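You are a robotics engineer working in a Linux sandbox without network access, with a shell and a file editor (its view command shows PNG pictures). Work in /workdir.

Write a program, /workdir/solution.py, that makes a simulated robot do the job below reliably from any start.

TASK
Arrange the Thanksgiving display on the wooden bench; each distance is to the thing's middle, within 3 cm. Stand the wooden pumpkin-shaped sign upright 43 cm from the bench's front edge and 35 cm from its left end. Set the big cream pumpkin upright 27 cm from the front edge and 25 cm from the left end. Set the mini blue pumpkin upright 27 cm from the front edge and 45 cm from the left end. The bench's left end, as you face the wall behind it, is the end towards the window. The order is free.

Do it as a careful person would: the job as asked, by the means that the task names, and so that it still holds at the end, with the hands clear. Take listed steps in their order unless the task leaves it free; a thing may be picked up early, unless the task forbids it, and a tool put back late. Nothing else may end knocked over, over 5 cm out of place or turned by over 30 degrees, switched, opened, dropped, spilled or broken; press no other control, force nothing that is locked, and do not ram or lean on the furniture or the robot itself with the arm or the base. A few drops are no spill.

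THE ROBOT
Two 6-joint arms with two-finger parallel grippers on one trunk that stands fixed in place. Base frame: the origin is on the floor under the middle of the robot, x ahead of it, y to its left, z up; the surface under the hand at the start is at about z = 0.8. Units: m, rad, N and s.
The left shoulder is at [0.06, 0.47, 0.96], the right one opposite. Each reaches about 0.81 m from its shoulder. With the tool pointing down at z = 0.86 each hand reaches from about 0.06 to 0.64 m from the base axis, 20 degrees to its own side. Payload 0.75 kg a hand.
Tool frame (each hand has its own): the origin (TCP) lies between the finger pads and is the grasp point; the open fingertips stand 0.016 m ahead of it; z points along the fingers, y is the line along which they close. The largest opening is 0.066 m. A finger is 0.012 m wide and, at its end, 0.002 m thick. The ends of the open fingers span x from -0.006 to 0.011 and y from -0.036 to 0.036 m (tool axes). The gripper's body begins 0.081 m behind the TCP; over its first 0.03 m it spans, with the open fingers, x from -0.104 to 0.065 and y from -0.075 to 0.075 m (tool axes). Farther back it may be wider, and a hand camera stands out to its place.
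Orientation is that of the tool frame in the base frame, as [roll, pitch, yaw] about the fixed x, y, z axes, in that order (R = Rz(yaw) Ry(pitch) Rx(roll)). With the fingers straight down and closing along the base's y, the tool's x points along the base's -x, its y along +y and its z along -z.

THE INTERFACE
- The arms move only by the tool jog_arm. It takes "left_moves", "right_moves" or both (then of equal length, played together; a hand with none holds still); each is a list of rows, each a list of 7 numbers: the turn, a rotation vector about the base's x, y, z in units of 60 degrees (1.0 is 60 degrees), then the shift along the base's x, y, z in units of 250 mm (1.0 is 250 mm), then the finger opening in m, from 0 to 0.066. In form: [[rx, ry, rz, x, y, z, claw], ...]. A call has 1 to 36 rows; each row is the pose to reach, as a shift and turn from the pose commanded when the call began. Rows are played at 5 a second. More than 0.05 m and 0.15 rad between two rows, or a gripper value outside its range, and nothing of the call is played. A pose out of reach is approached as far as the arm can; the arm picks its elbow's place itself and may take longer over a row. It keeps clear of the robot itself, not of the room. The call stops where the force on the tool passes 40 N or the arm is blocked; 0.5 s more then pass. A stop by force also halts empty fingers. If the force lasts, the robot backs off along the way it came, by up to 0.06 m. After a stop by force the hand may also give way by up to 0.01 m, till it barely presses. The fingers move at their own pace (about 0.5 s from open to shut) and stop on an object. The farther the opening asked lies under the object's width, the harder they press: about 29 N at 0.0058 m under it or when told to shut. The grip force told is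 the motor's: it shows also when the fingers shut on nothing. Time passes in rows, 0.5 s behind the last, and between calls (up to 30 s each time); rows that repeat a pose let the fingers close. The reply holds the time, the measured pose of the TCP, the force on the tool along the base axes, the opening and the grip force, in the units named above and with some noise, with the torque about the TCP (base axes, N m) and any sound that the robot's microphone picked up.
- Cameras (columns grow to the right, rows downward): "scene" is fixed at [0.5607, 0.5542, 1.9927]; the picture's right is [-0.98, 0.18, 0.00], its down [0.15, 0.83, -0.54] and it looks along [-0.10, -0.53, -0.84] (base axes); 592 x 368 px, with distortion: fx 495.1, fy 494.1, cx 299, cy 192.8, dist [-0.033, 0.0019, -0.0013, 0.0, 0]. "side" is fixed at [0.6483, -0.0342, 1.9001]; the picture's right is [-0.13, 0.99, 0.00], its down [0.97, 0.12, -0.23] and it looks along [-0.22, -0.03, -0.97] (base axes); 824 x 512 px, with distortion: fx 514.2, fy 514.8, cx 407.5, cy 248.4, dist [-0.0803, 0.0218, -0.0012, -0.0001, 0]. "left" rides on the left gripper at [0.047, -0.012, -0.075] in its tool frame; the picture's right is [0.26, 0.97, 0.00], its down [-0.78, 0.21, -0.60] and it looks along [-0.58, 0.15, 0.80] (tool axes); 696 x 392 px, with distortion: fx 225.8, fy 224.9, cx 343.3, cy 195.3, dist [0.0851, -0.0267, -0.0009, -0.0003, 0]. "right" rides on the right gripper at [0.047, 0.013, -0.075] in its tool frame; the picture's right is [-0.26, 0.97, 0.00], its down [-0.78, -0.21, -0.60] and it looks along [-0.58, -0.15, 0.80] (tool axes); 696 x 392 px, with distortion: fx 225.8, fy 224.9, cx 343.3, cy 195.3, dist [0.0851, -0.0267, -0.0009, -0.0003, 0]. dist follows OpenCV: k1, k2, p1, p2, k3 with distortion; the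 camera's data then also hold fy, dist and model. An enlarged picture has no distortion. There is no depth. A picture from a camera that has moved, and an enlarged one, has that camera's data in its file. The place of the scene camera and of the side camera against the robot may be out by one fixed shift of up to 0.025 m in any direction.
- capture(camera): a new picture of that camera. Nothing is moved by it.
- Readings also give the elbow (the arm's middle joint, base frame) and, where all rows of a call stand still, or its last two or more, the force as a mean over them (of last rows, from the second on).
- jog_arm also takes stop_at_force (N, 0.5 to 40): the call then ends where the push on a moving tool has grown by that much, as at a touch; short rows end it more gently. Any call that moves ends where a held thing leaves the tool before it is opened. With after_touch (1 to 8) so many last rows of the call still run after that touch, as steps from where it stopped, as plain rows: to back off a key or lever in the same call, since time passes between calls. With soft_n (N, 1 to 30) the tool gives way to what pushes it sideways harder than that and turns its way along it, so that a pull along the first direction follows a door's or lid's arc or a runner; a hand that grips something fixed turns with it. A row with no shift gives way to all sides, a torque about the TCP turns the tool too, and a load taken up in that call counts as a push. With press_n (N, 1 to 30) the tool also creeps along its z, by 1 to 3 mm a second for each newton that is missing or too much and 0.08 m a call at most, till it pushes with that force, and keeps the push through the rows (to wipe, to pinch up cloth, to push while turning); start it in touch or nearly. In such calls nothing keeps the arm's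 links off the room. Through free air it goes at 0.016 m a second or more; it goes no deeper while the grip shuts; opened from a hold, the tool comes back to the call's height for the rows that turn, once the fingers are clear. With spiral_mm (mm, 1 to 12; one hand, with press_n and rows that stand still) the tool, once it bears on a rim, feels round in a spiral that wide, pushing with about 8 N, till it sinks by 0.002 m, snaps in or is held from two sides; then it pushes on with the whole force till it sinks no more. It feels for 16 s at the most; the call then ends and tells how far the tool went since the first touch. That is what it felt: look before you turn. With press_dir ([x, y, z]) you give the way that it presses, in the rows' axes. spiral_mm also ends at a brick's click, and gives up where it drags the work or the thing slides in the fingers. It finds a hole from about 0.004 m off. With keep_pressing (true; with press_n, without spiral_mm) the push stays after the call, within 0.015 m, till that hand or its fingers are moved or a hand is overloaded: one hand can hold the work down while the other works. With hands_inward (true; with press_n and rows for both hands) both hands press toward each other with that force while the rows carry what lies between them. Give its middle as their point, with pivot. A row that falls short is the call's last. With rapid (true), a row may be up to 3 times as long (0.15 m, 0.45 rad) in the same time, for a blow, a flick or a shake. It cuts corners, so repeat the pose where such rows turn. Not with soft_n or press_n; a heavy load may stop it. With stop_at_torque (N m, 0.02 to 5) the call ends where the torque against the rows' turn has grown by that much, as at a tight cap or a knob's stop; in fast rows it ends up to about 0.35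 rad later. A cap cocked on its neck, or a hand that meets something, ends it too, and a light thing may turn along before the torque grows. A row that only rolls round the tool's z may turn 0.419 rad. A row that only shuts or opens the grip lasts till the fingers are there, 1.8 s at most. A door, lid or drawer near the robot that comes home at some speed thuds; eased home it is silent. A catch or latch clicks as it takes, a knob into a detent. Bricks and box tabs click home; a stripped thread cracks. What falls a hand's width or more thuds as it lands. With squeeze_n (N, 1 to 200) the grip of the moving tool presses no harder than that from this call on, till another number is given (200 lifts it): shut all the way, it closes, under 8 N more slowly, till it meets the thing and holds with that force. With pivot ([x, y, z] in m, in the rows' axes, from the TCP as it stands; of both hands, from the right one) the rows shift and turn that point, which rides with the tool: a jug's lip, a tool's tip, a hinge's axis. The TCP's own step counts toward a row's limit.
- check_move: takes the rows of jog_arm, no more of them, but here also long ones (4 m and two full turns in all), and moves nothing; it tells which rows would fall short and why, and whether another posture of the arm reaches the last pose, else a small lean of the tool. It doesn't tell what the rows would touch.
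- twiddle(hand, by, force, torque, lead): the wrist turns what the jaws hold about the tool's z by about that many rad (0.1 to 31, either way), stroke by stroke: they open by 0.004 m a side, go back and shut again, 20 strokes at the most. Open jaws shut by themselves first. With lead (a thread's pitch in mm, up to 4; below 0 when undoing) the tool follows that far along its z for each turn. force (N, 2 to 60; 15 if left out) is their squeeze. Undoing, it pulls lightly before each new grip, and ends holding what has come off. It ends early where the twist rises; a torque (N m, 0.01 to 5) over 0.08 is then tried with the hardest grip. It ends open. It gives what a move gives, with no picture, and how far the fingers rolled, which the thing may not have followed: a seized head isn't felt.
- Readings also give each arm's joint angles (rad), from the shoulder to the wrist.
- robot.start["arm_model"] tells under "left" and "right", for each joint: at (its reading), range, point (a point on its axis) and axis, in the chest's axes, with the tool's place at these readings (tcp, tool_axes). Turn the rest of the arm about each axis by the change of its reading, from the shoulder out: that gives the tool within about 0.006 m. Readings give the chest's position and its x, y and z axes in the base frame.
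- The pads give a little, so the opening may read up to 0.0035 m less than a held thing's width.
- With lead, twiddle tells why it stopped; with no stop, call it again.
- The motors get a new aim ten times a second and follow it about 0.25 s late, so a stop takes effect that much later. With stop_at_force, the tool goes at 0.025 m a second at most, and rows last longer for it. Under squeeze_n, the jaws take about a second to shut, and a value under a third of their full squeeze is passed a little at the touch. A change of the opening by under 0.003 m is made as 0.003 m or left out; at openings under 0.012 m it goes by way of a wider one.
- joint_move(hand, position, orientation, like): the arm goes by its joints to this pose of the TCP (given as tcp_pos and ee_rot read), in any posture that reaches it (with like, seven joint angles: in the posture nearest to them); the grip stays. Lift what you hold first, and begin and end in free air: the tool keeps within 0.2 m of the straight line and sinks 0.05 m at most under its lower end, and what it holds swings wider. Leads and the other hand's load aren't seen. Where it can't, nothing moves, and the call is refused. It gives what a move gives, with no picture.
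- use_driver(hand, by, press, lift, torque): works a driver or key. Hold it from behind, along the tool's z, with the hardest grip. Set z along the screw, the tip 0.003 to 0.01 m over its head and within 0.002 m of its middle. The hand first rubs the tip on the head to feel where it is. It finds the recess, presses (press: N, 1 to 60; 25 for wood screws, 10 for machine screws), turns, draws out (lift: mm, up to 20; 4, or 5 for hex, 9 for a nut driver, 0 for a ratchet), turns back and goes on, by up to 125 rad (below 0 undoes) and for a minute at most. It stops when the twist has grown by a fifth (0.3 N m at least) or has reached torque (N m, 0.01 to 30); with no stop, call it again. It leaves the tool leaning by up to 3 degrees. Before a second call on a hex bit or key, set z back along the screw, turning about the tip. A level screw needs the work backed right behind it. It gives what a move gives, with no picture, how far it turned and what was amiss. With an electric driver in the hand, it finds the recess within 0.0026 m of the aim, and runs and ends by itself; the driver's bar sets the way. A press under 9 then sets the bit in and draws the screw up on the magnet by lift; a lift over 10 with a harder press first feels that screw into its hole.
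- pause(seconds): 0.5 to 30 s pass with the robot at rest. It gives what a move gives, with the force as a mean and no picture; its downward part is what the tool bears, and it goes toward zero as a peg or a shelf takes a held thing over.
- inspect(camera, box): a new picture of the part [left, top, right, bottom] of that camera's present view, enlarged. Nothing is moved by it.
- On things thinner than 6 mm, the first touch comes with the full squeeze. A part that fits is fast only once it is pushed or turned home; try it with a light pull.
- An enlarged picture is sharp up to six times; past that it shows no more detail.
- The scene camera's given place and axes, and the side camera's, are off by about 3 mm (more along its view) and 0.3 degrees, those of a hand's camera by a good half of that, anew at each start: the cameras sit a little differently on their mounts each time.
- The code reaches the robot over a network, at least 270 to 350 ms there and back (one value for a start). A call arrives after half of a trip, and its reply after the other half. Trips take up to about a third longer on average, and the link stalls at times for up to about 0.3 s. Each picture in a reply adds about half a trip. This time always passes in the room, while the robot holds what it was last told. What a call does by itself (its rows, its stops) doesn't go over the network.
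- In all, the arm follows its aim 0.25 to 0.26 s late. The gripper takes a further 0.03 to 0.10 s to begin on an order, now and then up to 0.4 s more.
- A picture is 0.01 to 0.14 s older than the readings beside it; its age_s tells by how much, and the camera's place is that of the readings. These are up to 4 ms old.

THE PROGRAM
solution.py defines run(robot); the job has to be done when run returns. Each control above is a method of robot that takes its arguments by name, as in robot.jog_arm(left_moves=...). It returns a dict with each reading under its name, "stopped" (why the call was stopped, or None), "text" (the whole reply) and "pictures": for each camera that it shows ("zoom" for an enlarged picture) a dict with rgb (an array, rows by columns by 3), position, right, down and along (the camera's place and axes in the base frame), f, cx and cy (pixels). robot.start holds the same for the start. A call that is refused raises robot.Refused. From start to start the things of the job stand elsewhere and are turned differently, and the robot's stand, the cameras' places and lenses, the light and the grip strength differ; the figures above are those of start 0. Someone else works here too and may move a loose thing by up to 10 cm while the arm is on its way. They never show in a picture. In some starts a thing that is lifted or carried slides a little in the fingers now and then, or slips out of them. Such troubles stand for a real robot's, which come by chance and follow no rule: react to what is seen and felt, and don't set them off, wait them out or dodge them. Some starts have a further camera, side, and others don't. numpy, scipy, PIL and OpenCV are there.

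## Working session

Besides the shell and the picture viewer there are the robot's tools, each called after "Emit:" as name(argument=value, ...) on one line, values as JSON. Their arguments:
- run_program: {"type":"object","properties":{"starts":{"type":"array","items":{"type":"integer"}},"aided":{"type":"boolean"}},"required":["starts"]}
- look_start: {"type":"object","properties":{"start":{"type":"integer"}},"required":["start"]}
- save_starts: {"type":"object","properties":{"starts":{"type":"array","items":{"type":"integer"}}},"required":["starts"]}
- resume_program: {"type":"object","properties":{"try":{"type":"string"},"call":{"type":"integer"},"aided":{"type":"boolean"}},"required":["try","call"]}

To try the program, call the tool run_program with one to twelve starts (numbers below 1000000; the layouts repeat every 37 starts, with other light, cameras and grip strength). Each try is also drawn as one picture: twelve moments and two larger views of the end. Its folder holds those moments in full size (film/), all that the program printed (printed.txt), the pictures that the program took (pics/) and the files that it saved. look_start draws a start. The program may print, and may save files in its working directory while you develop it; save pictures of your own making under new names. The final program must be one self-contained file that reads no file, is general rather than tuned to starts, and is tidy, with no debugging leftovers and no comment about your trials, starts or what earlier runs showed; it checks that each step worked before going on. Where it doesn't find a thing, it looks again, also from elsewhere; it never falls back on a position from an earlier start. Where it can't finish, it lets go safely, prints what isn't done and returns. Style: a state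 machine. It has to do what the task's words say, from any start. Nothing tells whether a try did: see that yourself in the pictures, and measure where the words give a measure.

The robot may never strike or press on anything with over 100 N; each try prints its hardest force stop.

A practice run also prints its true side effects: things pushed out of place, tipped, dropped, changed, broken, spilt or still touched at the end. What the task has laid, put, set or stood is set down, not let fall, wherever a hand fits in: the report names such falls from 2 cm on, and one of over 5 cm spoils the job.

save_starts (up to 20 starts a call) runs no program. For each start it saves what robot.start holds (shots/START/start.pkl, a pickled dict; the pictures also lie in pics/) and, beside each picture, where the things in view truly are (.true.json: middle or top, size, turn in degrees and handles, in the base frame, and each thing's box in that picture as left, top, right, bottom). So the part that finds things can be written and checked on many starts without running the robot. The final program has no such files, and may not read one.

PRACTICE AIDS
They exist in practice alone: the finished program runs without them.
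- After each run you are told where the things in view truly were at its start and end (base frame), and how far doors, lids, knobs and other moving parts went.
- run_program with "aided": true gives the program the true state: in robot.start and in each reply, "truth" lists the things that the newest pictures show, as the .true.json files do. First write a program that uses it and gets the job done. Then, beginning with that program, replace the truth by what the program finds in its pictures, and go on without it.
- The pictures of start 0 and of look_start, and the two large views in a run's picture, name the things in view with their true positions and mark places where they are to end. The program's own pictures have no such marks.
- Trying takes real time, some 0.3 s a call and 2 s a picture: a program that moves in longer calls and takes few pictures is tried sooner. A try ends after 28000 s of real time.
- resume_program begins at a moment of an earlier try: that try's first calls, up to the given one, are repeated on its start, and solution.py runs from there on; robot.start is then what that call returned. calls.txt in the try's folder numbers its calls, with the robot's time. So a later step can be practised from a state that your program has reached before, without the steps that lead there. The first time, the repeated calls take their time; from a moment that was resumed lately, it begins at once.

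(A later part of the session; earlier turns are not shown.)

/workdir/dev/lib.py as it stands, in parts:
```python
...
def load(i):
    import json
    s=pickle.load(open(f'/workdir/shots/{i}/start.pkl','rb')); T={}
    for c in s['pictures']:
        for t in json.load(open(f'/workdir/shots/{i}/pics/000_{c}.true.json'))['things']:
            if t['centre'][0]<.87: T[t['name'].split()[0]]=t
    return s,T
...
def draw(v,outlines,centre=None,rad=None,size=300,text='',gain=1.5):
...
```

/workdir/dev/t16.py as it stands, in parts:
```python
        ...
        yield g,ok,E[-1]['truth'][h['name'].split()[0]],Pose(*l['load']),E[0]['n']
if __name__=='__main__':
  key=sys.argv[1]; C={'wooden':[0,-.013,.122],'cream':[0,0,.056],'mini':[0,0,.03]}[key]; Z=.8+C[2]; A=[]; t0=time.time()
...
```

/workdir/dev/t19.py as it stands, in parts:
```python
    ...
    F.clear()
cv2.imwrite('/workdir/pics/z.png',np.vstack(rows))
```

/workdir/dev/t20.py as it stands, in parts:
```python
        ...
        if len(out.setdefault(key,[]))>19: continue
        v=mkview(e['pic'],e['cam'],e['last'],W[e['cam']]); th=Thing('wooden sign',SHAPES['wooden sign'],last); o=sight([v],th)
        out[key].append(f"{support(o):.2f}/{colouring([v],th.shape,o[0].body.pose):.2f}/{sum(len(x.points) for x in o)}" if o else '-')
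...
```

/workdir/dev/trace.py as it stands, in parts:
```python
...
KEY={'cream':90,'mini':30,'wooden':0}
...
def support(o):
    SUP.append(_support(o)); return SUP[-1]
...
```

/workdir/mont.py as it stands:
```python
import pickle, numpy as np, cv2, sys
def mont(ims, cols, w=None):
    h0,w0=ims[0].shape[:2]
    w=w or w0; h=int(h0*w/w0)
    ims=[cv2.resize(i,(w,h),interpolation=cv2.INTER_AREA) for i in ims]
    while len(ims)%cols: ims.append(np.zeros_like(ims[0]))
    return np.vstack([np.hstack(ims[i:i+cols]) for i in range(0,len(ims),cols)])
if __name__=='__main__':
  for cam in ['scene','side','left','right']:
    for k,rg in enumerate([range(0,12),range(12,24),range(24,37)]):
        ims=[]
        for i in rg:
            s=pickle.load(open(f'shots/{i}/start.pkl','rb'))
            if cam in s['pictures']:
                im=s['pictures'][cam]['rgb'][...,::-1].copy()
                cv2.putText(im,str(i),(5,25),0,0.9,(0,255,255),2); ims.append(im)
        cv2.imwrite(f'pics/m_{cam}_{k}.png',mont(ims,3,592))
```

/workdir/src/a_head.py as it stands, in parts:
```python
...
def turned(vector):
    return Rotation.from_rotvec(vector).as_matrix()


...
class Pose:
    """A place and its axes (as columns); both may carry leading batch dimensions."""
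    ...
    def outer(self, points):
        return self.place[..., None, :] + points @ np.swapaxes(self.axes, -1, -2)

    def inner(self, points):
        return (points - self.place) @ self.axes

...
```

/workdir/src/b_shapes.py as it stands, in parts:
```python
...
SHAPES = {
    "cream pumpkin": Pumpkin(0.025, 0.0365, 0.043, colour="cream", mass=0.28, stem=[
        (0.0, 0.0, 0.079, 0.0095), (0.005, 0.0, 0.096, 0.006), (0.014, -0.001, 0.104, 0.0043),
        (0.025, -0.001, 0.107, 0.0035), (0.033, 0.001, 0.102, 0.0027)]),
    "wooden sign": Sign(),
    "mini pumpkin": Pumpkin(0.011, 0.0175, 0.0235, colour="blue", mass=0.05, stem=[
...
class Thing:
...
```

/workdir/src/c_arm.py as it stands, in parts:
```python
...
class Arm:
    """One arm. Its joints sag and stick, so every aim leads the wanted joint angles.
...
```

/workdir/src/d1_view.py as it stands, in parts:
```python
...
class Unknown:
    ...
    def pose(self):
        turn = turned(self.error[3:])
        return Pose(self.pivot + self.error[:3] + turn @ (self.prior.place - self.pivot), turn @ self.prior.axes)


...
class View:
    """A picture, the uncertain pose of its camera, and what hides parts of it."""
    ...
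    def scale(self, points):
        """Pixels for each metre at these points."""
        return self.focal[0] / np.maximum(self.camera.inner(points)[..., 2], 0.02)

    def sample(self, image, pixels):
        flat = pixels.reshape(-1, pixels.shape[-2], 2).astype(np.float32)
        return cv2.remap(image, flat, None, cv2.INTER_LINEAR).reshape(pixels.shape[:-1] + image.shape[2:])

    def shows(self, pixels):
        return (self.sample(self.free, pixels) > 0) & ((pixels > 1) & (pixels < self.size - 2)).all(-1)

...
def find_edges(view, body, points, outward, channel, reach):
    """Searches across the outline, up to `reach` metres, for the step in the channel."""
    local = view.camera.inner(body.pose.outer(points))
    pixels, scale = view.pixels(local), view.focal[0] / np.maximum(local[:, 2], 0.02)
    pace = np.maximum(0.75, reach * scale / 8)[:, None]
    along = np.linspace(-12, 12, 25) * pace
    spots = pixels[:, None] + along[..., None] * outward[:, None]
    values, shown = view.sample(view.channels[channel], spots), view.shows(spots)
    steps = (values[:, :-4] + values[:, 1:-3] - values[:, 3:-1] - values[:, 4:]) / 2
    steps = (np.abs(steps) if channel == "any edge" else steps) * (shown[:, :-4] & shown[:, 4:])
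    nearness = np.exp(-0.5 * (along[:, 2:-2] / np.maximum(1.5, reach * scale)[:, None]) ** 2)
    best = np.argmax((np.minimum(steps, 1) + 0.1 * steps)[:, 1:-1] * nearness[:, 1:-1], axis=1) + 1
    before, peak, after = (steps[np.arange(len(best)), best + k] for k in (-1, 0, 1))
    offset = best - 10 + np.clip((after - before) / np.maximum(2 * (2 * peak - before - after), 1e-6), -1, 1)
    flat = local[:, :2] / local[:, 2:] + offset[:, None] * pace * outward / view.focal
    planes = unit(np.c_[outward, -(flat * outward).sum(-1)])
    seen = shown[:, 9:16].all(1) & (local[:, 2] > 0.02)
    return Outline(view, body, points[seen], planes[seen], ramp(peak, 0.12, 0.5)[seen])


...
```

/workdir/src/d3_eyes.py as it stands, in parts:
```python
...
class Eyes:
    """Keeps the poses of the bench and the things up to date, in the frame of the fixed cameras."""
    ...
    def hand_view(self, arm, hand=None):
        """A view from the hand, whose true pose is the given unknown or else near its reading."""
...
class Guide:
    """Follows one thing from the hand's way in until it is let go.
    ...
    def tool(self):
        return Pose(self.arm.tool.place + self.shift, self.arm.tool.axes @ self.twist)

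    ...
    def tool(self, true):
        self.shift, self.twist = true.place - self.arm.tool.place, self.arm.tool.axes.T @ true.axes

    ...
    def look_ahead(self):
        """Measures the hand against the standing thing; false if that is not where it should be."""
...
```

```bash
cd /workdir/dev && cat > t22.py <<'EOF'
from lib import *
import lib
# replays approaches through Guide.look_ahead and draws them: t22.py RUN index...
class L2:
    def picture(s,cam): p=s.pics[cam]; return {**p,'rgb':cv2.imdecode(p['rgb'],1)}
F=[]; _f=lib.fit
def fit2(views,*a,**k):
    r=_f(views,*a,**k); F.append((views,r,views[0].mount.error.copy(),support(r))); return r
lib.fit=fit2
_V=View.__init__
def vi(s,p,m): _V(s,p,m); s.rgb=p['rgb']
View.__init__=vi
def setup(h):
    link=L2(); link.reading=h['looks'][0]['entry']['last']; arms={s:Arm(link,s) for s in('left','right')}
    eyes=Eyes.__new__(Eyes); eyes.link=link; eyes.arms=list(arms.values()); eyes.wood=dict(h['wood']); eyes.mounts={}
    eyes.things=[Thing(n,SHAPES[n],Pose(*p)) for n,p in h['things'].items()]; th=[t for t in eyes.things if t.name==h['name']][0]
    return link,Guide(eyes,arms[h['side']],th,Pose(*h['grip']))
def replay(h):
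    link,g=setup(h)
    for l in h['looks']:
        e=l['entry']; link.reading=e['last']; link.pics={e['cam']:e['pic']}; F.clear()
        ok=g.look_ahead(); yield g,ok,l
if __name__=='__main__':
    H=pickle.load(open(f'/workdir/runs/{sys.argv[1]}/aheads.pkl','rb')); rows=[]
    for k in sys.argv[2:]:
        row=[]
        for i,(g,ok,l) in enumerate(replay(H[int(k)])):
            print(k,i,ok,np.round(g.shift*1e3),[f'{f[3]:.2f}' for f in F])
            vs,o,err,s=min(F,key=lambda f:np.linalg.norm(f[0][0].mount.pivot+f[2][:3]-g.tool.place)); vs[0].mount.error[:]=err
            if i in(0,3): row.append(draw(vs[0],o,size=696,gain=2,text=f'{k} {i} {s:.2f}'))
        rows.append(np.hstack(row))
    cv2.imwrite('/workdir/pics/z.png',np.vstack(rows))
EOF
python3 t22.py 028_start3120 3 4 5
```

```text
3 0 True [20. 15. -6.] ['0.15', '0.13', '0.15', '0.36', '0.35', '0.37', '0.36', '0.35', '0.40']
3 1 True [22. 18. -6.] ['0.45', '0.48', '0.48']
3 2 True [20. 19. -4.] ['0.49', '0.46', '0.49']
3 3 True [19. 20. -4.] ['0.57', '0.57', '0.58']
4 0 True [33. -5. -4.] ['0.17', '0.18', '0.12', '0.25', '0.28', '0.26']
4 1 True [35. -4. -7.] ['0.29', '0.29', '0.26']
4 2 True [ 36.  -3. -10.] ['0.29', '0.30', '0.30']
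4 3 True [35. -2. -9.] ['0.27', '0.28', '0.32']
5 0 True [20. 11. -5.] ['0.18', '0.24', '0.19', '0.39', '0.40', '0.39', '0.39', '0.35', '0.39']
5 1 True [21. 13. -5.] ['0.51', '0.44', '0.45']
5 2 True [22. 13. -5.] ['0.41', '0.41', '0.43']
5 3 True [21. 15. -4.] ['0.51', '0.51', '0.50']
```

View /workdir/pics/z.png

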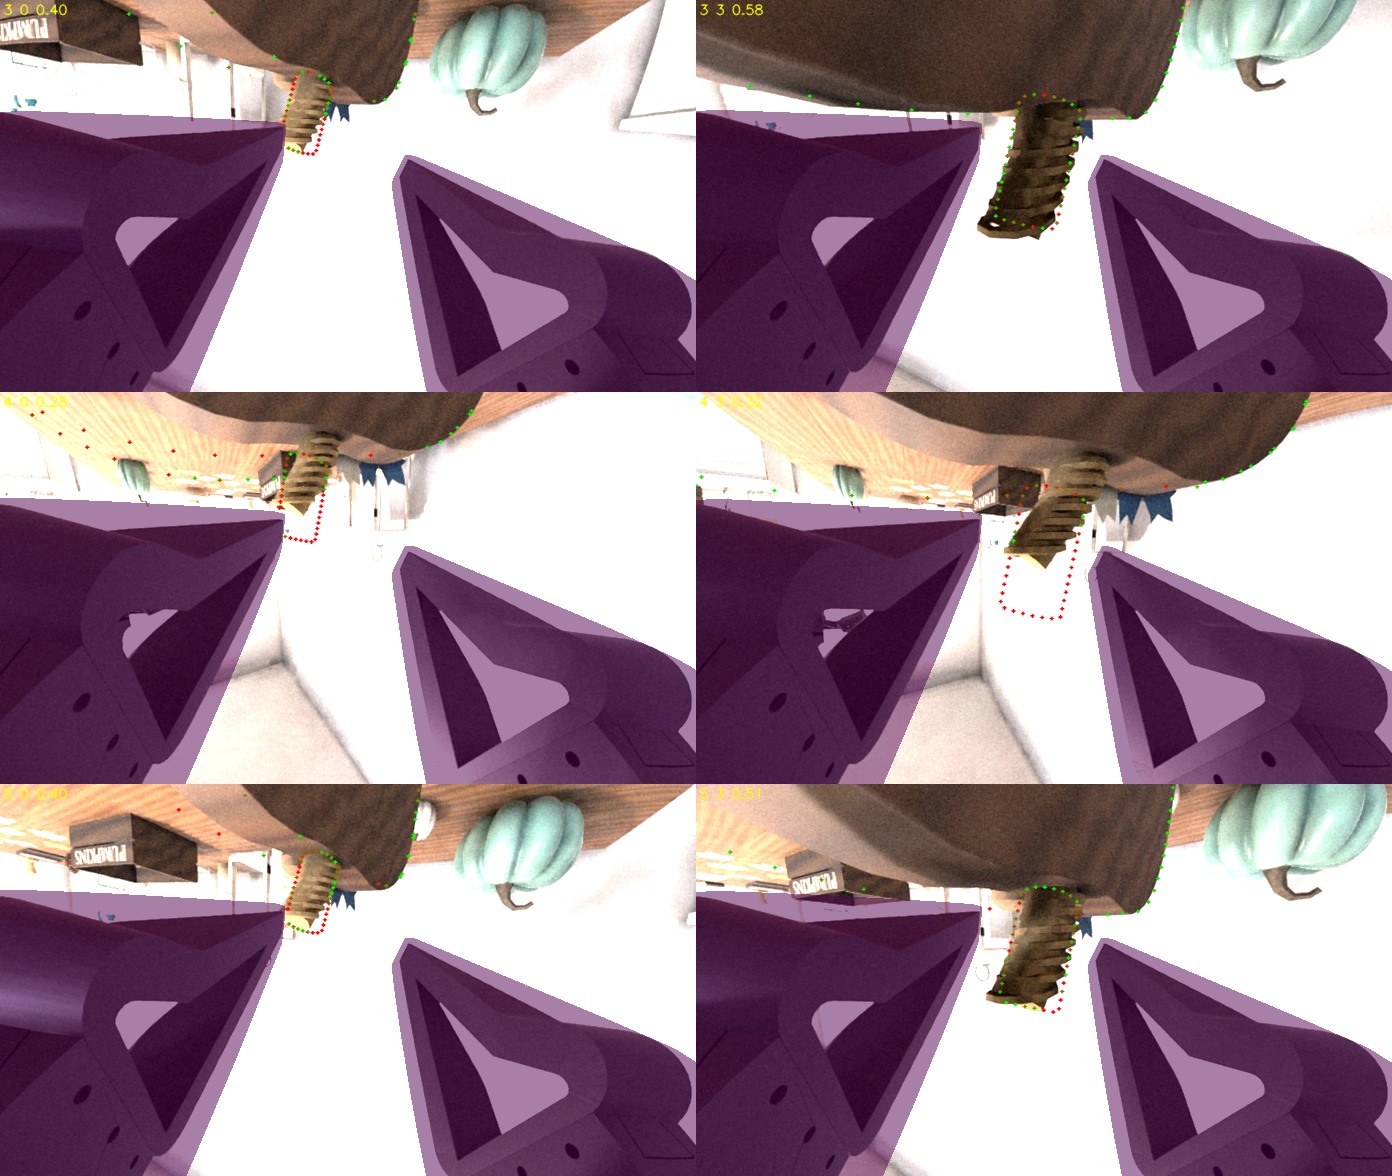

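```bash
cd /workdir/dev && cat > t23.py <<'EOF'
from t22 import *
rows=[]
for a in sys.argv[1:]:
    run,k,i=a.split(':'); H=pickle.load(open(f'/workdir/runs/{run}/aheads.pkl','rb'))
    h=H[int(k)]; link,g=setup(h); e=h['looks'][int(i)]['entry']; link.reading=e['last']; link.pics={e['cam']:e['pic']}
    v=g.eyes.hand_view(g.arm); c=v.channels
    ims=[v.rgb[...,::-1]]+[np.dstack([np.clip(x*100+100,0,255).astype(np.uint8)]*3) for x in (c['twine edge'],c['dark edge']/1.5,c['twine']*2-1)]
    rows.append(np.hstack([im[:250,200:550] for im in ims]))
cv2.imwrite('/workdir/pics/z.png',np.vstack(rows))
EOF
python3 t23.py 028_start3120:4:0 028_start3120:4:3 028_start3120:3:3 028_start3120:1:2 028_start3112:2:1 028_start3114:2:2
```

```text
(no output)
```

View /workdir/pics/z.png

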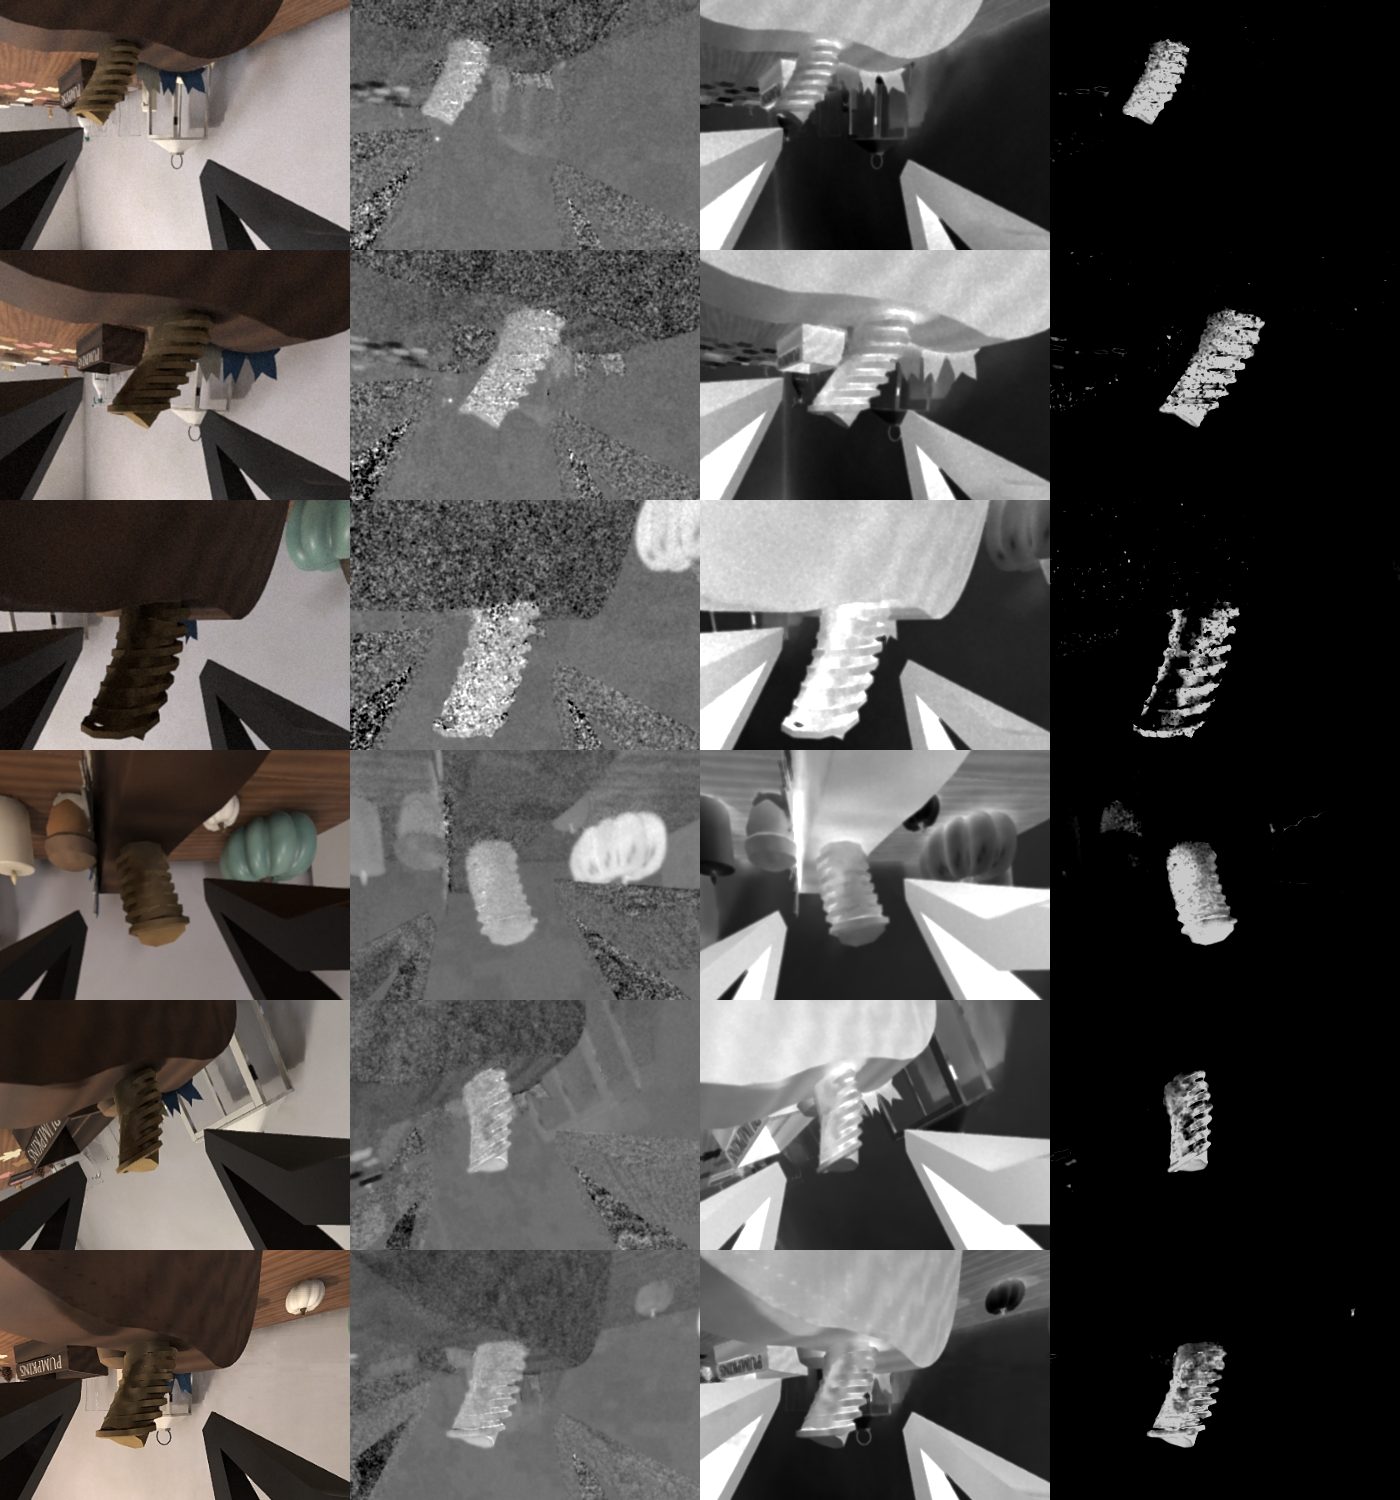

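```bash
cd /workdir/dev && cat > t24.py <<'EOF'
from t22 import *
ims=[]
for d in sorted(glob.glob('/workdir/runs/028*/aheads.pkl')):
    for k,h in enumerate(pickle.load(open(d,'rb'))):
        if h['name']!='wooden sign' or h['side']!='left' or not h['loads']: continue
        l=h['loads'][0]; e=l['entry']; im=cv2.imdecode(e['pic']['rgb'],1)[...,::-1]; im=np.clip(im[40:300,230:510]*1.8,0,255).astype(np.uint8).copy()
        T=Pose(*l['taken']); G=Pose(*l['grip']); c=np.array([-.0096,0,.2226])
        cv2.putText(im,f"{d.split('/')[-2][-4:]}:{k} w{e['last']['left_grip_width']*1e3:.1f} p{np.degrees(np.arcsin(-T.axes[2,2])):.0f}",(3,14),0,.5,(0,255,255),1,cv2.LINE_AA)
        cv2.putText(im,f"{np.round(T.inner(c)*1e3).astype(int)} {np.round(G.inner(c)*1e3).astype(int)}",(3,30),0,.5,(0,255,255),1,cv2.LINE_AA)
        ims.append(im)
while len(ims)%5: ims.append(ims[0]*0)
cv2.imwrite('/workdir/pics/z.png',np.vstack([np.hstack(ims[i:i+5]) for i in range(0,len(ims),5)]))
EOF
python3 t24.py
```

```text
(no output)
```

View /workdir/pics/z.png

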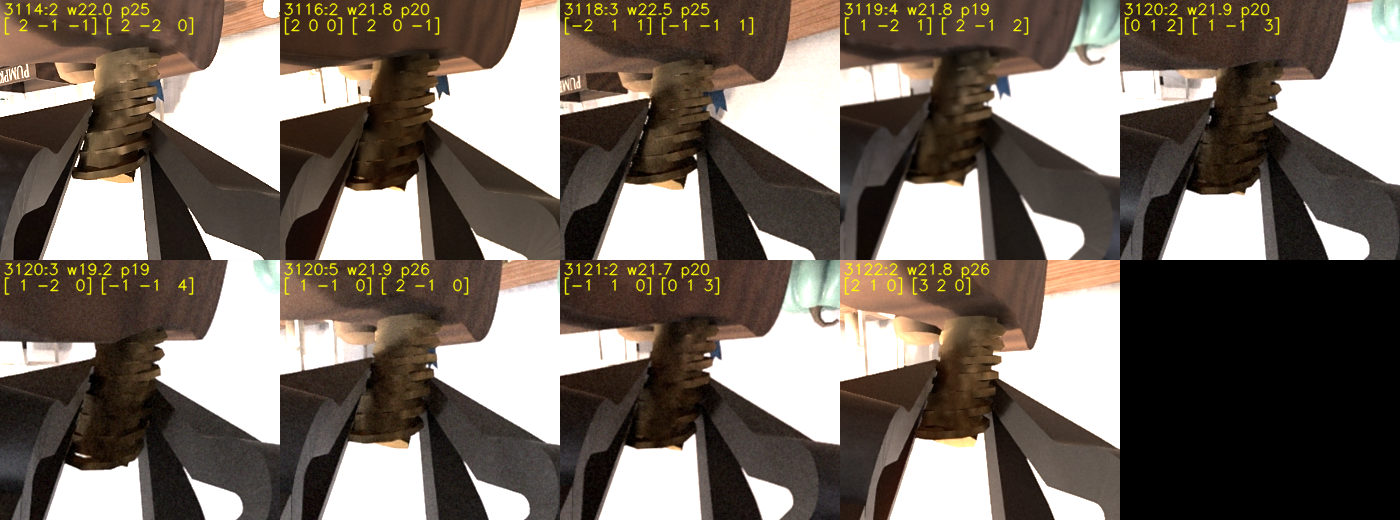

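```bash
cd /workdir && cat > dev/wser.py <<'EOF'
import sys,re,glob
rows=[]
for d in sorted(sum([glob.glob(f'/workdir/runs/{p}*') for p in sys.argv[1:]],[])):
    T=open(d+'/printed.txt').read()
    for p in re.split(r'\nPLAN ',T)[1:]:
        m=re.match(r'wooden sign (\w+) final=\w+ pitch (\d+) az \S+ rel (\S+)',p)
        if not m: continue
        p=p.split('INJECT')[0]
        ws=[float(w) for w in re.findall(r's (?:take|lift|carry) .*? w([\d.]+)',p)]; ws=[w for w in ws if w<40]
        if len(ws)>1: rows.append((int(m[3]),int(m[2]),m[1][0],d.split('/')[-1].replace('start',''),ws[0],ws[1],min(ws),len(ws)))
rows.sort()
for r in rows: print(*r,'<<<' if r[6]<20.5 else '')
EOF
python3 dev/wser.py 02 | awk '{printf "%-46s", $0; if(NR%4==0) print ""}'
```

```text
-62 20 l 020_18 21.5 19.5 19.5 5 <<<          -54 26 l 022_3013 22.7 22.1 22.1 7            -54 26 l 023_3013 23.0 22.1 22.1 7            -54 26 l 026_3205 24.0 22.4 22.4 9            
-54 26 l 026_3206 23.7 22.3 22.3 3            -54 26 r 028_3113 22.0 22.0 21.6 22           -51 20 l 022_3013 22.7 22.4 22.4 5            -51 20 l 022_3022 23.5 22.4 22.3 8            
-51 20 l 024_3106 23.9 22.7 22.1 7            -51 20 l 025_3203 24.0 22.1 21.9 15           -51 20 r 027_3209 21.2 21.2 21.2 5            -45 32 l 027_3210 22.2 21.8 21.8 3            
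-45 32 l 027_3210 22.4 22.2 22.2 3            -42 26 l 020_0 22.7 22.5 22.2 9               -42 26 l 020_2 22.5 22.5 22.5 5               -42 26 l 024_3100 22.7 22.4 15.4 3 <<<        
-42 26 l 024_3105 22.7 22.4 22.2 10           -42 26 l 024_3107 22.6 22.3 22.3 6            -42 26 l 027_3100 22.7 22.0 22.0 13           -42 26 l 027_3211 23.6 22.0 22.0 13           
-42 26 l 028_3114 23.0 22.0 22.0 16           -42 26 l 028_3118 23.7 22.5 22.5 13           -42 26 l 028_3120 23.0 21.9 21.9 10           -42 26 r 027_3209 22.0 21.8 21.8 2            
-42 26 r 028_3112 22.2 21.7 21.7 25           -40 20 l 020_35 22.7 22.2 22.2 6              -40 20 l 022_3010 22.2 0.0 0.0 2 <<<          -40 20 l 022_3010 22.2 21.8 21.8 8            
-40 20 l 022_3013 21.8 21.8 21.8 4            -40 20 l 022_3019 21.9 21.8 21.8 7            -40 20 l 023_3007 22.1 21.8 21.6 9            -40 20 l 023_3010 22.2 21.8 21.8 9            
-40 20 l 023_3019 21.3 21.1 18.4 8 <<<        -40 20 l 024_3101 19.6 19.4 19.4 5 <<<        -40 20 l 024_3102 22.8 22.3 22.3 8            -40 20 l 024_3104 22.4 21.7 21.7 7            
-40 20 l 024_3108 22.0 22.0 22.0 7            -40 20 l 024_3110 22.4 22.2 22.2 10           -40 20 l 025_3204 22.4 22.0 22.0 10           -40 20 l 027_3208 22.2 22.0 21.9 13           
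-40 20 l 028_3116 22.4 21.8 21.8 15           -40 20 l 028_3119 22.1 21.8 21.8 12           -40 20 l 028_3120 20.0 19.2 15.1 3 <<<        -40 20 l 028_3120 22.7 21.9 18.9 9 <<<        
-40 20 l 028_3121 22.0 21.7 21.7 17           -40 20 r 026_3202 21.6 21.4 21.4 4            -40 20 r 026_3202 21.9 21.9 21.9 14           -40 20 r 026_3202 22.1 22.1 22.1 3            
-40 20 r 026_3208 21.7 21.5 21.5 3            -33 32 l 024_3103 22.4 22.1 22.1 6            -33 32 l 024_3109 22.2 22.1 22.1 6            -33 32 l 027_3210 21.8 21.8 21.8 3            
-33 32 r 022_3001 22.2 22.2 22.2 12           -33 32 r 022_3004 21.7 21.7 21.7 10           -33 32 r 023_3004 22.0 22.0 22.0 10           -33 32 r 027_3209 22.0 22.0 22.0 24           
-33 32 r 028_3113 22.0 22.0 21.6 9            -33 32 r 028_3115 22.3 22.1 22.1 25           -33 32 r 028_3123 22.3 22.3 22.3 24           -31 26 l 028_3122 22.1 21.8 21.8 10           
-31 26 r 024_3111 21.8 21.8 21.6 13           -31 26 r 026_3202 21.6 21.6 15.2 5 <<<        -31 26 r 027_3209 22.0 22.0 22.0 3            -21 38 r 025_3203 21.9 21.9 21.9 4            
-21 38 r 026_3205 21.8 21.8 21.8 7            -21 38 r 027_3100 22.0 22.0 22.0 2            -21 38 r 027_3208 21.9 21.9 21.9 2            -8 44 r 023_3010 21.8 21.8 21.8 7             
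-8 44 r 024_3105 22.1 21.8 21.8 8             -8 44 r 025_3203 21.7 21.7 21.7 3             -8 44 r 026_3208 22.0 21.9 21.9 2             -8 44 r 027_3208 21.9 21.9 21.9 5             
-8 44 r 027_3211 21.6 21.6 21.6 9             -7 38 r 025_3202 22.1 21.6 21.6 4             -7 38 r 026_3202 22.1 15.9 15.9 2 <<<         -7 38 r 026_3205 21.8 21.8 21.8 3             
-7 38 r 027_3100 21.7 21.7 21.7 2             -7 38 r 027_3211 21.6 21.6 21.6 3             7 38 r 024_3100 21.7 21.7 21.7 5              7 38 r 024_3102 21.7 21.7 21.7 6              
7 38 r 025_3100 21.7 21.7 21.7 2              7 38 r 025_3202 21.9 21.6 21.6 2              7 38 r 025_3203 21.7 21.7 21.7 2              7 38 r 025_3205 21.8 21.8 21.8 3              
7 38 r 026_3202 21.9 15.2 15.2 2 <<<          7 38 r 026_3205 21.8 21.8 21.8 3              7 38 r 026_3206 21.8 21.8 21.8 2              7 38 r 026_3208 21.7 21.7 21.7 2              
7 38 r 027_3206 21.8 21.8 21.8 2              8 44 r 022_3010 21.8 21.8 21.8 9              8 44 r 022_3013 21.8 21.8 21.8 5              8 44 r 023_3013 21.8 21.8 21.8 6              
8 44 r 027_3100 21.7 15.4 15.4 2 <<<          8 44 r 027_3208 21.9 21.9 21.9 5              8 44 r 027_3211 21.6 21.6 21.6 2              8 44 r 028_3116 21.8 21.6 21.6 12             
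8 44 r 028_3121 21.7 21.7 21.7 17             9 50 r 027_3100 21.7 21.7 21.7 3              20 32 r 020_9 21.8 21.8 21.8 7                20 32 r 022_3016 21.7 21.5 21.5 6             
20 32 r 025_3201 22.0 21.9 21.9 4             20 32 r 028_3117 21.8 21.8 21.8 11            21 38 r 020_0 22.0 22.0 21.7 9                21 38 r 020_2 21.9 21.9 21.9 8                
21 38 r 023_3007 21.8 21.6 21.6 5             21 38 r 023_3016 21.7 21.7 21.7 6             21 38 r 023_3019 21.9 21.8 21.8 7             21 38 r 024_3104 22.0 22.0 22.0 7             
21 38 r 024_3108 22.0 21.7 21.7 8             21 38 r 025_3100 22.0 22.0 22.0 3             21 38 r 025_3204 22.0 22.0 22.0 2             21 38 r 025_3204 22.0 22.0 22.0 3             
21 38 r 025_3205 22.1 21.8 21.8 3             21 38 r 026_3100 21.7 21.7 21.7 2             21 38 r 026_3202 21.9 21.9 21.9 2             21 38 r 026_3205 22.1 21.8 21.8 3             
21 38 r 027_3100 21.7 21.7 21.7 11            21 38 r 027_3100 22.0 22.0 15.7 3 <<<         21 38 r 027_3206 21.8 15.8 15.8 2 <<<         21 38 r 027_3210 22.1 21.8 21.8 7             
21 38 r 027_3211 21.6 21.6 21.6 4             21 38 r 028_3114 21.6 21.6 21.6 14            21 38 r 028_3118 21.9 21.9 21.9 10            21 38 r 028_3119 21.8 21.8 21.8 21            
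21 38 r 028_3120 21.9 21.9 21.9 16            24 44 r 024_3105 22.1 0.0 0.0 2 <<<           24 44 r 025_3202 21.9 21.9 21.9 3             24 44 r 025_3203 22.1 22.1 22.1 3             
24 44 r 026_3202 21.9 21.9 21.9 2             24 44 r 026_3208 22.2 21.7 21.7 2             24 44 r 027_3208 21.9 21.9 21.9 2             31 26 r 020_25 21.8 21.8 21.8 9               
31 26 r 022_3022 21.8 21.8 21.8 8             31 26 r 024_3106 21.8 21.8 21.7 18            31 26 r 026_3207 22.4 21.9 21.9 4             31 26 r 028_3122 21.8 21.8 21.8 6             
33 32 r 024_3103 22.7 22.1 22.1 6             33 32 r 024_3109 22.3 22.0 21.8 8             33 32 r 025_3201 22.2 22.2 22.2 3             33 32 r 025_3201 22.2 22.2 22.2 5             
33 32 r 025_3204 22.0 22.0 22.0 3             35 38 r 022_3019 22.3 22.3 22.3 7             35 38 r 024_3107 22.3 22.3 22.0 8             35 38 r 025_3100 22.4 22.0 21.3 4             
35 38 r 025_3204 22.0 22.0 22.0 4             35 38 r 026_3206 22.3 22.3 22.3 2             35 38 r 027_3206 22.5 22.3 22.3 2             35 38 r 027_3208 21.9 21.5 21.5 9             
35 38 r 027_3211 22.4 22.4 22.0 3             39 44 r 026_3205 22.4 22.4 22.4 2             39 44 r 027_3100 22.4 22.4 22.4 2             42 26 r 020_35 22.2 22.1 22.1 8               
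42 26 r 026_3207 22.4 22.3 22.3 3             42 26 r 027_3209 22.2 22.0 22.0 3             45 32 r 024_3101 21.8 21.6 21.6 7             48 38 r 027_3206 22.9 21.8 21.6 3             
51 20 r 020_18 22.4 22.1 22.1 10              51 20 r 026_3207 22.3 22.3 22.3 6             51 20 r 026_3207 22.8 22.3 22.3 8             51 20 r 026_3207 22.8 22.3 22.3 10            
54 26 r 024_3110 22.7 22.7 22.7 9             54 26 r 025_3201 22.8 22.6 22.6 4             54 26 r 025_3201 22.8 22.6 22.6 5             
```

```bash
cd /workdir/dev && ls ../runs/02*/log.pkl | wc -l; (timeout 560 python3 aheads.py 022 023 > /tmp/a.txt 2>&1 & timeout 560 python3 aheads.py 024_start3101 024_start3102 024_start3103 024_start3104 024_start3105 024_start3106 024_start3107 024_start3108 024_start3109 024_start311 > /tmp/b.txt 2>&1; wait); cat /tmp/a.txt /tmp/b.txt | cut -c1-150
```

```text
44
/workdir/runs/022_start3001 full 169 [('c', 4), ('w', 4), ('m', 4)]
/workdir/runs/022_start3004 full 194 [('c', 4), ('c', 4), ('w', 4), ('m', 4)]
Not done: the bench's edges were not found, so nothing was moved.
/workdir/runs/022_start3007 full 21 []
/workdir/runs/022_start3010 full 254 [('c', 4), ('c', 4), ('w', 4), ('w', 4), ('w', 4), ('m', 4)]
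/workdir/runs/022_start3013 full 283 [('c', 4), ('w', 4), ('w', 4), ('w', 4), ('m', 4), ('w', 4)]
/workdir/runs/022_start3016 full 166 [('c', 4), ('c', 4), ('w', 4), ('m', 4)]
/workdir/runs/022_start3019 full 219 [('c', 4), ('c', 2), ('c', 4), ('w', 4), ('w', 4), ('m', 4)]
/workdir/runs/022_start3022 full 186 [('c', 4), ('w', 4), ('w', 4), ('m', 4)]
/workdir/runs/023_start3004 full 212 [('c', 4), ('c', 4), ('w', 4), ('m', 4)]
/workdir/runs/023_start3007 full 206 [('c', 4), ('w', 4), ('w', 4), ('m', 4)]
/workdir/runs/023_start3010 full 239 [('c', 4), ('c', 4), ('w', 4), ('w', 4), ('m', 4)]
/workdir/runs/023_start3013 full 206 [('c', 4), ('w', 4), ('w', 4), ('m', 4)]
/workdir/runs/023_start3016 full 149 [('c', 4), ('w', 4), ('m', 4)]
/workdir/runs/023_start3019 full 201 [('c', 4), ('w', 4), ('w', 4), ('m', 4)]
/workdir/runs/024_start3101 full 214 [('c', 4), ('w', 4), ('w', 4), ('m', 4)]
/workdir/runs/024_start3102 full 234 [('c', 4), ('w', 4), ('w', 4), ('m', 4)]
/workdir/runs/024_start3103 full 243 [('c', 2), ('c', 4), ('w', 4), ('w', 4), ('m', 4)]
/workdir/runs/024_start3104 full 224 [('c', 4), ('w', 4), ('w', 4), ('m', 4)]
/workdir/runs/024_start3105 full 341 [('c', 4), ('c', 4), ('w', 4), ('w', 4), ('w', 4), ('m', 4)]
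/workdir/runs/024_start3106 full 295 [('c', 4), ('c', 4), ('w', 4), ('w', 4), ('m', 4)]
/workdir/runs/024_start3107 full 265 [('c', 4), ('c', 4), ('w', 4), ('w', 4), ('m', 4)]
/workdir/runs/024_start3108 full 246 [('c', 4), ('w', 4), ('w', 4), ('m', 4)]
/workdir/runs/024_start3109 full 239 [('c', 4), ('w', 4), ('w', 4), ('m', 4)]
/workdir/runs/024_start3110 full 240 [('c', 4), ('w', 4), ('w', 4), ('m', 4)]
/workdir/runs/024_start3111 full 217 [('c', 4), ('w', 4), ('m', 4)]
```

```bash
cd /workdir/dev && cat > t25.py <<'EOF'
from t22 import *
# look_ahead against the run's own result, with a perturbed start:  t25.py KEY part sigma_mm sigma_deg [v]
key=sys.argv[1]; part=int(sys.argv[2]); sm,sd=float(sys.argv[3])*1e-3,np.radians(float(sys.argv[4])); A=[]; t0=time.time(); bad=[]
for d in sorted(glob.glob('/workdir/runs/02*/aheads.pkl'))[part::2]:
    for k,h in enumerate(pickle.load(open(d,'rb'))):
        if not h['name'].startswith(key) or len(h['looks'])<4: continue
        rng=np.random.default_rng(int(d.split('start')[1][:4])*20+k); link,g=setup(h)
        g.shift=rng.normal(size=3)*sm; g.twist=turned(rng.normal(size=3)*sd); E=[]; S=[]
        for l in h['looks']:
            e=l['entry']; link.reading=e['last']; link.pics={e['cam']:e['pic']}; F.clear(); ok=g.look_ahead()
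            m=h['grip'][0][None]; a=g.tool.inner(g.thing.pose.outer(m))[0]; b=Pose(*l['tool']).inner(Pose(*l['pose']).outer(m))[0]
            E.append(np.linalg.norm(a-b)*1e3 if ok else 99); S.append(max(f[3] for f in F))
            if not ok: break
        E+=[99]*(4-len(E)); S+=[0]*(4-len(S)); A.append(E+S)
        if E[3]>4 or E[0]>10 or len(sys.argv)>5: print(d.split('/')[-2],k,h['side'][0],np.round(E),np.round(np.array(S)*100))
A=np.array(A); print(key,len(A),'unlocked',(A[:,3]==99).sum(),'last>4',((A[:,3]>4)&(A[:,3]<99)).sum(),'first>10',((A[:,0]>10)&(A[:,0]<99)).sum(),'sup',np.round(100*A[A[:,3]<99,4:].mean(0)),'min',np.round(100*A[A[:,3]<99,4:].min(0)),f'{(time.time()-t0)/len(A):.1f}s')
EOF
cat > b25.sh <<'EOF'
#!/bin/bash
cd /workdir/dev; python3 t25.py $1 0 $2 $3 $4 > /tmp/a.txt 2>&1 & python3 t25.py $1 1 $2 $3 $4 > /tmp/b.txt 2>&1; wait; cat /tmp/a.txt /tmp/b.txt
EOF
chmod +x b25.sh; ./b25.sh wooden 0 0; ./b25.sh wooden 6 1.5;  ./b25.sh cream 6 1.5;  ./b25.sh mini 6 1.5
```

```text
wooden 32 unlocked 0 last>4 0 first>10 0 sup [44. 46. 48. 50.] min [34. 36. 37. 40.] 0.3s
wooden 37 unlocked 0 last>4 0 first>10 0 sup [45. 47. 50. 53.] min [28. 29. 30. 32.] 0.3s
023_start3016 1 r [11.  8.  5.  2.] [47. 54. 57. 52.]
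wooden 32 unlocked 0 last>4 0 first>10 1 sup [43. 45. 48. 50.] min [33. 36. 36. 37.] 0.3s
028_start3112 2 r [1. 2. 2. 4.] [48. 40. 43. 45.]
028_start3120 2 l [12. 14. 15. 13.] [38. 46. 53. 67.]
028_start3120 4 l [3. 4. 8. 6.] [28. 27. 28. 33.]
028_start3120 5 l [7. 6. 7. 8.] [33. 34. 39. 54.]
wooden 37 unlocked 0 last>4 4 first>10 1 sup [44. 47. 49. 53.] min [28. 27. 28. 33.] 0.3s
cream 27 unlocked 0 last>4 0 first>10 0 sup [58. 56. 53. 51.] min [46. 47. 44. 41.] 0.2s
022_start3016 1 l [5. 4. 4. 4.] [50. 48. 45. 53.]
cream 23 unlocked 0 last>4 1 first>10 0 sup [56. 54. 52. 50.] min [45. 44. 43. 40.] 0.2s
mini 18 unlocked 0 last>4 0 first>10 0 sup [73. 71. 70. 63.] min [69. 67. 64. 51.] 0.2s
mini 18 unlocked 0 last>4 0 first>10 0 sup [73. 71. 71. 66.] min [67. 63. 58. 48.] 0.2s
```

```bash
cd /workdir/dev && cat > t26.py <<'EOF'
from t22 import *
# spread of look_ahead over perturbed starts:  t26.py KEY part
key=sys.argv[1]; part=int(sys.argv[2]); A=[]; t0=time.time()
for d in sorted(glob.glob('/workdir/runs/02*/aheads.pkl'))[part::2]:
    for k,h in enumerate(pickle.load(open(d,'rb'))):
        if not h['name'].startswith(key) or len(h['looks'])<4: continue
        R=[]; S=[]; m=h['grip'][0][None]
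        for rep in range(4):
            rng=np.random.default_rng(int(d.split('start')[1][:4])*200+k*10+rep); link,g=setup(h)
            g.shift=rng.normal(size=3)*.006*(rep>0); g.twist=turned(rng.normal(size=3)*.026*(rep>0)); r=[]
            for l in h['looks']:
                e=l['entry']; link.reading=e['last']; link.pics={e['cam']:e['pic']}; F.clear(); ok=g.look_ahead()
                r.append(g.tool.inner(g.thing.pose.outer(m))[0]*1e3 if ok else np.ones(3)*99*(rep+1))
            R.append(r); S.append(max(f[3] for f in F))
        R=np.array(R); sp=np.linalg.norm(R[:,None]-R[None],axis=-1).max((0,1)); old=Pose(*l['tool']).inner(Pose(*l['pose']).outer(m))[0]*1e3
        A.append([*sp,np.mean(S),min(S),*(np.median(R[:,3],0)-old)])
        if sp[3]>5 or sp[0]>12 or np.linalg.norm(A[-1][-3:])>4: print(d.split('/')[-2],k,h['side'][0],np.round(sp),np.round(np.array(S)*100),np.array(A[-1][-3:]))
A=np.array(A); print(key,len(A),'spread mean',A[:,:4].clip(0,30).mean(0),'n>5',(A[:,3]>5).sum(),'sup',np.round(100*A[:,4].mean()),np.round(100*np.sort(A[:,5])[:4]),'vs old',A[:,6:].mean(0),A[:,6:].std(0),f'{(time.time()-t0)/len(A):.1f}s')
EOF
cat > b26.sh <<'EOF'
#!/bin/bash
cd /workdir/dev; python3 t26.py $1 0 > /tmp/a.txt 2>&1 & python3 t26.py $1 1 > /tmp/b.txt 2>&1; wait; cat /tmp/a.txt /tmp/b.txt
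EOF
chmod +x b26.sh; ./b26.sh wooden; ./b26.sh cream; ./b26.sh mini
cd /workdir && python3 - <<'EOF'
def sub(path, old, new):
    s=open(path).read()
    assert s.count(old)==1,(path,old,s.count(old))
    open(path,'w').write(s.replace(old,new))
sub('src/d1_view.py','''    values, shown = view.sample(view.channels[channel], spots), view.shows(spots)
''','''    beside = 0.001 * scale[:, None, None] * outward[:, None, ::-1] * [1, -1]  # parallel lines even out the grain
    values = np.mean([view.sample(view.channels[channel], spots + k * beside) for k in range(-2, 3)], axis=0)
    shown = view.shows(spots)
''')
EOF
echo ---- tangential averaging; dev/b26.sh wooden; dev/b26.sh cream; dev/b26.sh mini
```

```text
022_start3013 2 l [14. 15. 16. 15.] [44. 44. 42. 44.] [ 0.  -0.1 -0.1]
028_start3123 1 r [7. 5. 4. 6.] [45. 45. 46. 48.] [-0.4 -0.2  0.3]
wooden 32 spread mean [4.7 3.8 2.9 2.3] n>5 2 sup 50.0 [37. 39. 39. 40.] vs old [-0.1 -0.1  0.2] [0.5 0.3 0.5] 1.2s
022_start3004 2 r [12. 10.  6.  7.] [44. 48. 42. 44.] [0.4 0.6 0. ]
022_start3010 4 l [469.  13.   6.   5.] [52. 51. 43. 51.] [ 0.4 -0.3 -0.3]
023_start3013 2 l [ 8. 10. 10.  8.] [46. 42. 48. 46.] [-0.1  0.2  0.3]
028_start3120 4 l [19. 21. 23. 23.] [32. 32. 41. 35.] [2.9 0.6 0.9]
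wooden 37 spread mean [5.2 3.9 3.2 2.7] n>5 3 sup 52.0 [32. 42. 42. 43.] vs old [-0.2 -0.   0.2] [0.7 0.2 0.7] 1.2s
024_start3101 0 l [5. 7. 7. 8.] [56. 57. 53. 57.] [ 0.9 -0.2 -0.7]
028_start3113 0 r [ 5.  6.  7. 11.] [51. 51. 50. 54.] [-1.  -0.1  0.6]
028_start3115 0 r [ 7.  8.  9. 10.] [55. 56. 54. 57.] [ 0.   0.  -0.1]
028_start3117 0 l [6. 7. 7. 8.] [40. 42. 40. 46.] [ 2.5 -0.1 -1.2]
028_start3121 0 l [7. 5. 6. 6.] [54. 54. 51. 51.] [ 1.4 -0.6 -0.7]
cream 27 spread mean [3.  3.2 3.3 3.7] n>5 5 sup 51.0 [40. 40. 41. 42.] vs old [ 0.2 -0.  -0.1] [0.8 0.2 0.4] 0.9s
022_start3016 1 l [4. 5. 5. 5.] [53. 51. 54. 52.] [ 0.3 -0.1 -0.1]
023_start3007 0 l [4. 6. 7. 7.] [45. 44. 46. 45.] [ 0.3 -0.1 -0.1]
024_start3106 0 l [5. 6. 7. 7.] [57. 57. 57. 53.] [-0.1 -0.   0. ]
024_start3108 0 l [3. 4. 5. 7.] [42. 46. 40. 40.] [-0.  -0.2 -0. ]
cream 23 spread mean [2.5 2.5 2.5 2.8] n>5 4 sup 50.0 [40. 41. 42. 42.] vs old [ 0.1 -0.1 -0. ] [0.6 0.1 0.3] 0.9s
mini 18 spread mean [0.6 0.4 0.4 0.4] n>5 0 sup 64.0 [51. 53. 58. 58.] vs old [0. 0. 0.] [0.1 0.1 0. ] 0.6s
mini 18 spread mean [0.6 0.4 0.3 0.4] n>5 0 sup 66.0 [47. 58. 60. 60.] vs old [ 0.  0. -0.] [0.1 0.  0. ] 0.7s
---- tangential averaging
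022_start3013 2 l [13. 14. 14. 13.] [36. 36. 32. 37.] [ 0.4  0.4 -0.3]
022_start3019 4 l [8. 7. 6. 6.] [43. 47. 40. 41.] [ 0.9 -0.1 -1.2]
028_start3113 4 r [1. 2. 3. 3.] [37. 37. 38. 37.] [-0.8  0.6 -3.9]
wooden 32 spread mean [4.8 3.9 3.1 2.2] n>5 2 sup 41.0 [31. 32. 32. 32.] vs old [ 0.2  0.  -0.6] [0.6 0.6 1. ] 1.2s
022_start3010 4 l [469.   2.   2.   1.] [42. 41. 38. 38.] [ 1.3  0.5 -2. ]
024_start3102 2 l [16. 16. 13.  9.] [44. 39. 42. 44.] [ 0.1  0.1 -0.5]
028_start3112 2 r [2. 2. 5. 3.] [40. 36. 41. 39.] [ 0.9  1.8 -5. ]
028_start3120 2 l [4. 4. 3. 6.] [47. 38. 48. 47.] [ 1.2  0.2 -2.1]
028_start3120 3 l [2. 2. 1. 1.] [41. 41. 41. 42.] [-2.6 -0.8 -3.7]
028_start3120 4 l [666.  20.  21.  21.] [26. 25. 33. 23.] [3.5 2.1 6.8]
028_start3122 1 r [2. 1. 1. 5.] [43. 37. 37. 43.] [ 0.2  0.6 -4.7]
wooden 37 spread mean [5.7 3.9 3.2 2.6] n>5 4 sup 43.0 [23. 33. 33. 35.] vs old [ 0.2  0.1 -0.6] [0.9 0.7 1.8] 1.3s
024_start3101 0 l [5. 6. 7. 7.] [52. 54. 52. 55.] [ 0.2 -0.  -0.2]
024_start3103 1 l [4. 4. 5. 5.] [61. 61. 59. 62.] [-0.8  0.1  0.1]
024_start3107 1 l [3. 4. 5. 6.] [43. 44. 44. 41.] [ 0.6 -0.3 -0.4]
028_start3113 0 r [ 5.  5.  6. 10.] [48. 48. 46. 54.] [-0.6  0.8  0.4]
028_start3115 0 r [ 6.  8.  9. 10.] [53. 54. 51. 55.] [-1.1 -0.   0.3]
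028_start3117 0 l [6. 7. 8. 8.] [38. 39. 38. 40.] [ 1.9 -0.2 -0.9]
028_start3121 0 l [7. 5. 5. 6.] [51. 54. 49. 50.] [ 1.6 -0.5 -0.8]
cream 27 spread mean [3.  3.1 3.3 3.7] n>5 7 sup 49.0 [38. 39. 40. 40.] vs old [ 0. -0.  0.] [0.8 0.4 0.4] 0.9s
022_start3016 1 l [4. 5. 5. 5.] [51. 51. 52. 51.] [ 0.5 -0.1 -0.1]
023_start3007 0 l [4. 6. 7. 7.] [43. 42. 44. 43.] [-0.3  0.1  0. ]
023_start3013 0 l [4. 5. 5. 5.] [42. 41. 42. 41.] [-0.9  0.1  0.4]
024_start3106 0 l [5. 6. 6. 7.] [53. 53. 53. 51.] [-1.1  0.1  0.3]
024_start3108 0 l [3. 4. 5. 7.] [40. 45. 40. 39.] [ 0.1 -0.1 -0.2]
cream 23 spread mean [2.5 2.4 2.5 2.8] n>5 5 sup 48.0 [39. 39. 40. 40.] vs old [ 0. -0.  0.] [0.8 0.3 0.3] 1.0s
mini 18 spread mean [0.6 0.4 0.4 0.4] n>5 0 sup 61.0 [47. 50. 54. 54.] vs old [-0.  -0.   0.1] [0.1 0.1 0. ] 0.7s
mini 18 spread mean [0.6 0.4 0.3 0.4] n>5 0 sup 64.0 [44. 55. 57. 58.] vs old [-0.  -0.   0.1] [0.1 0.1 0.1] 0.7s
```

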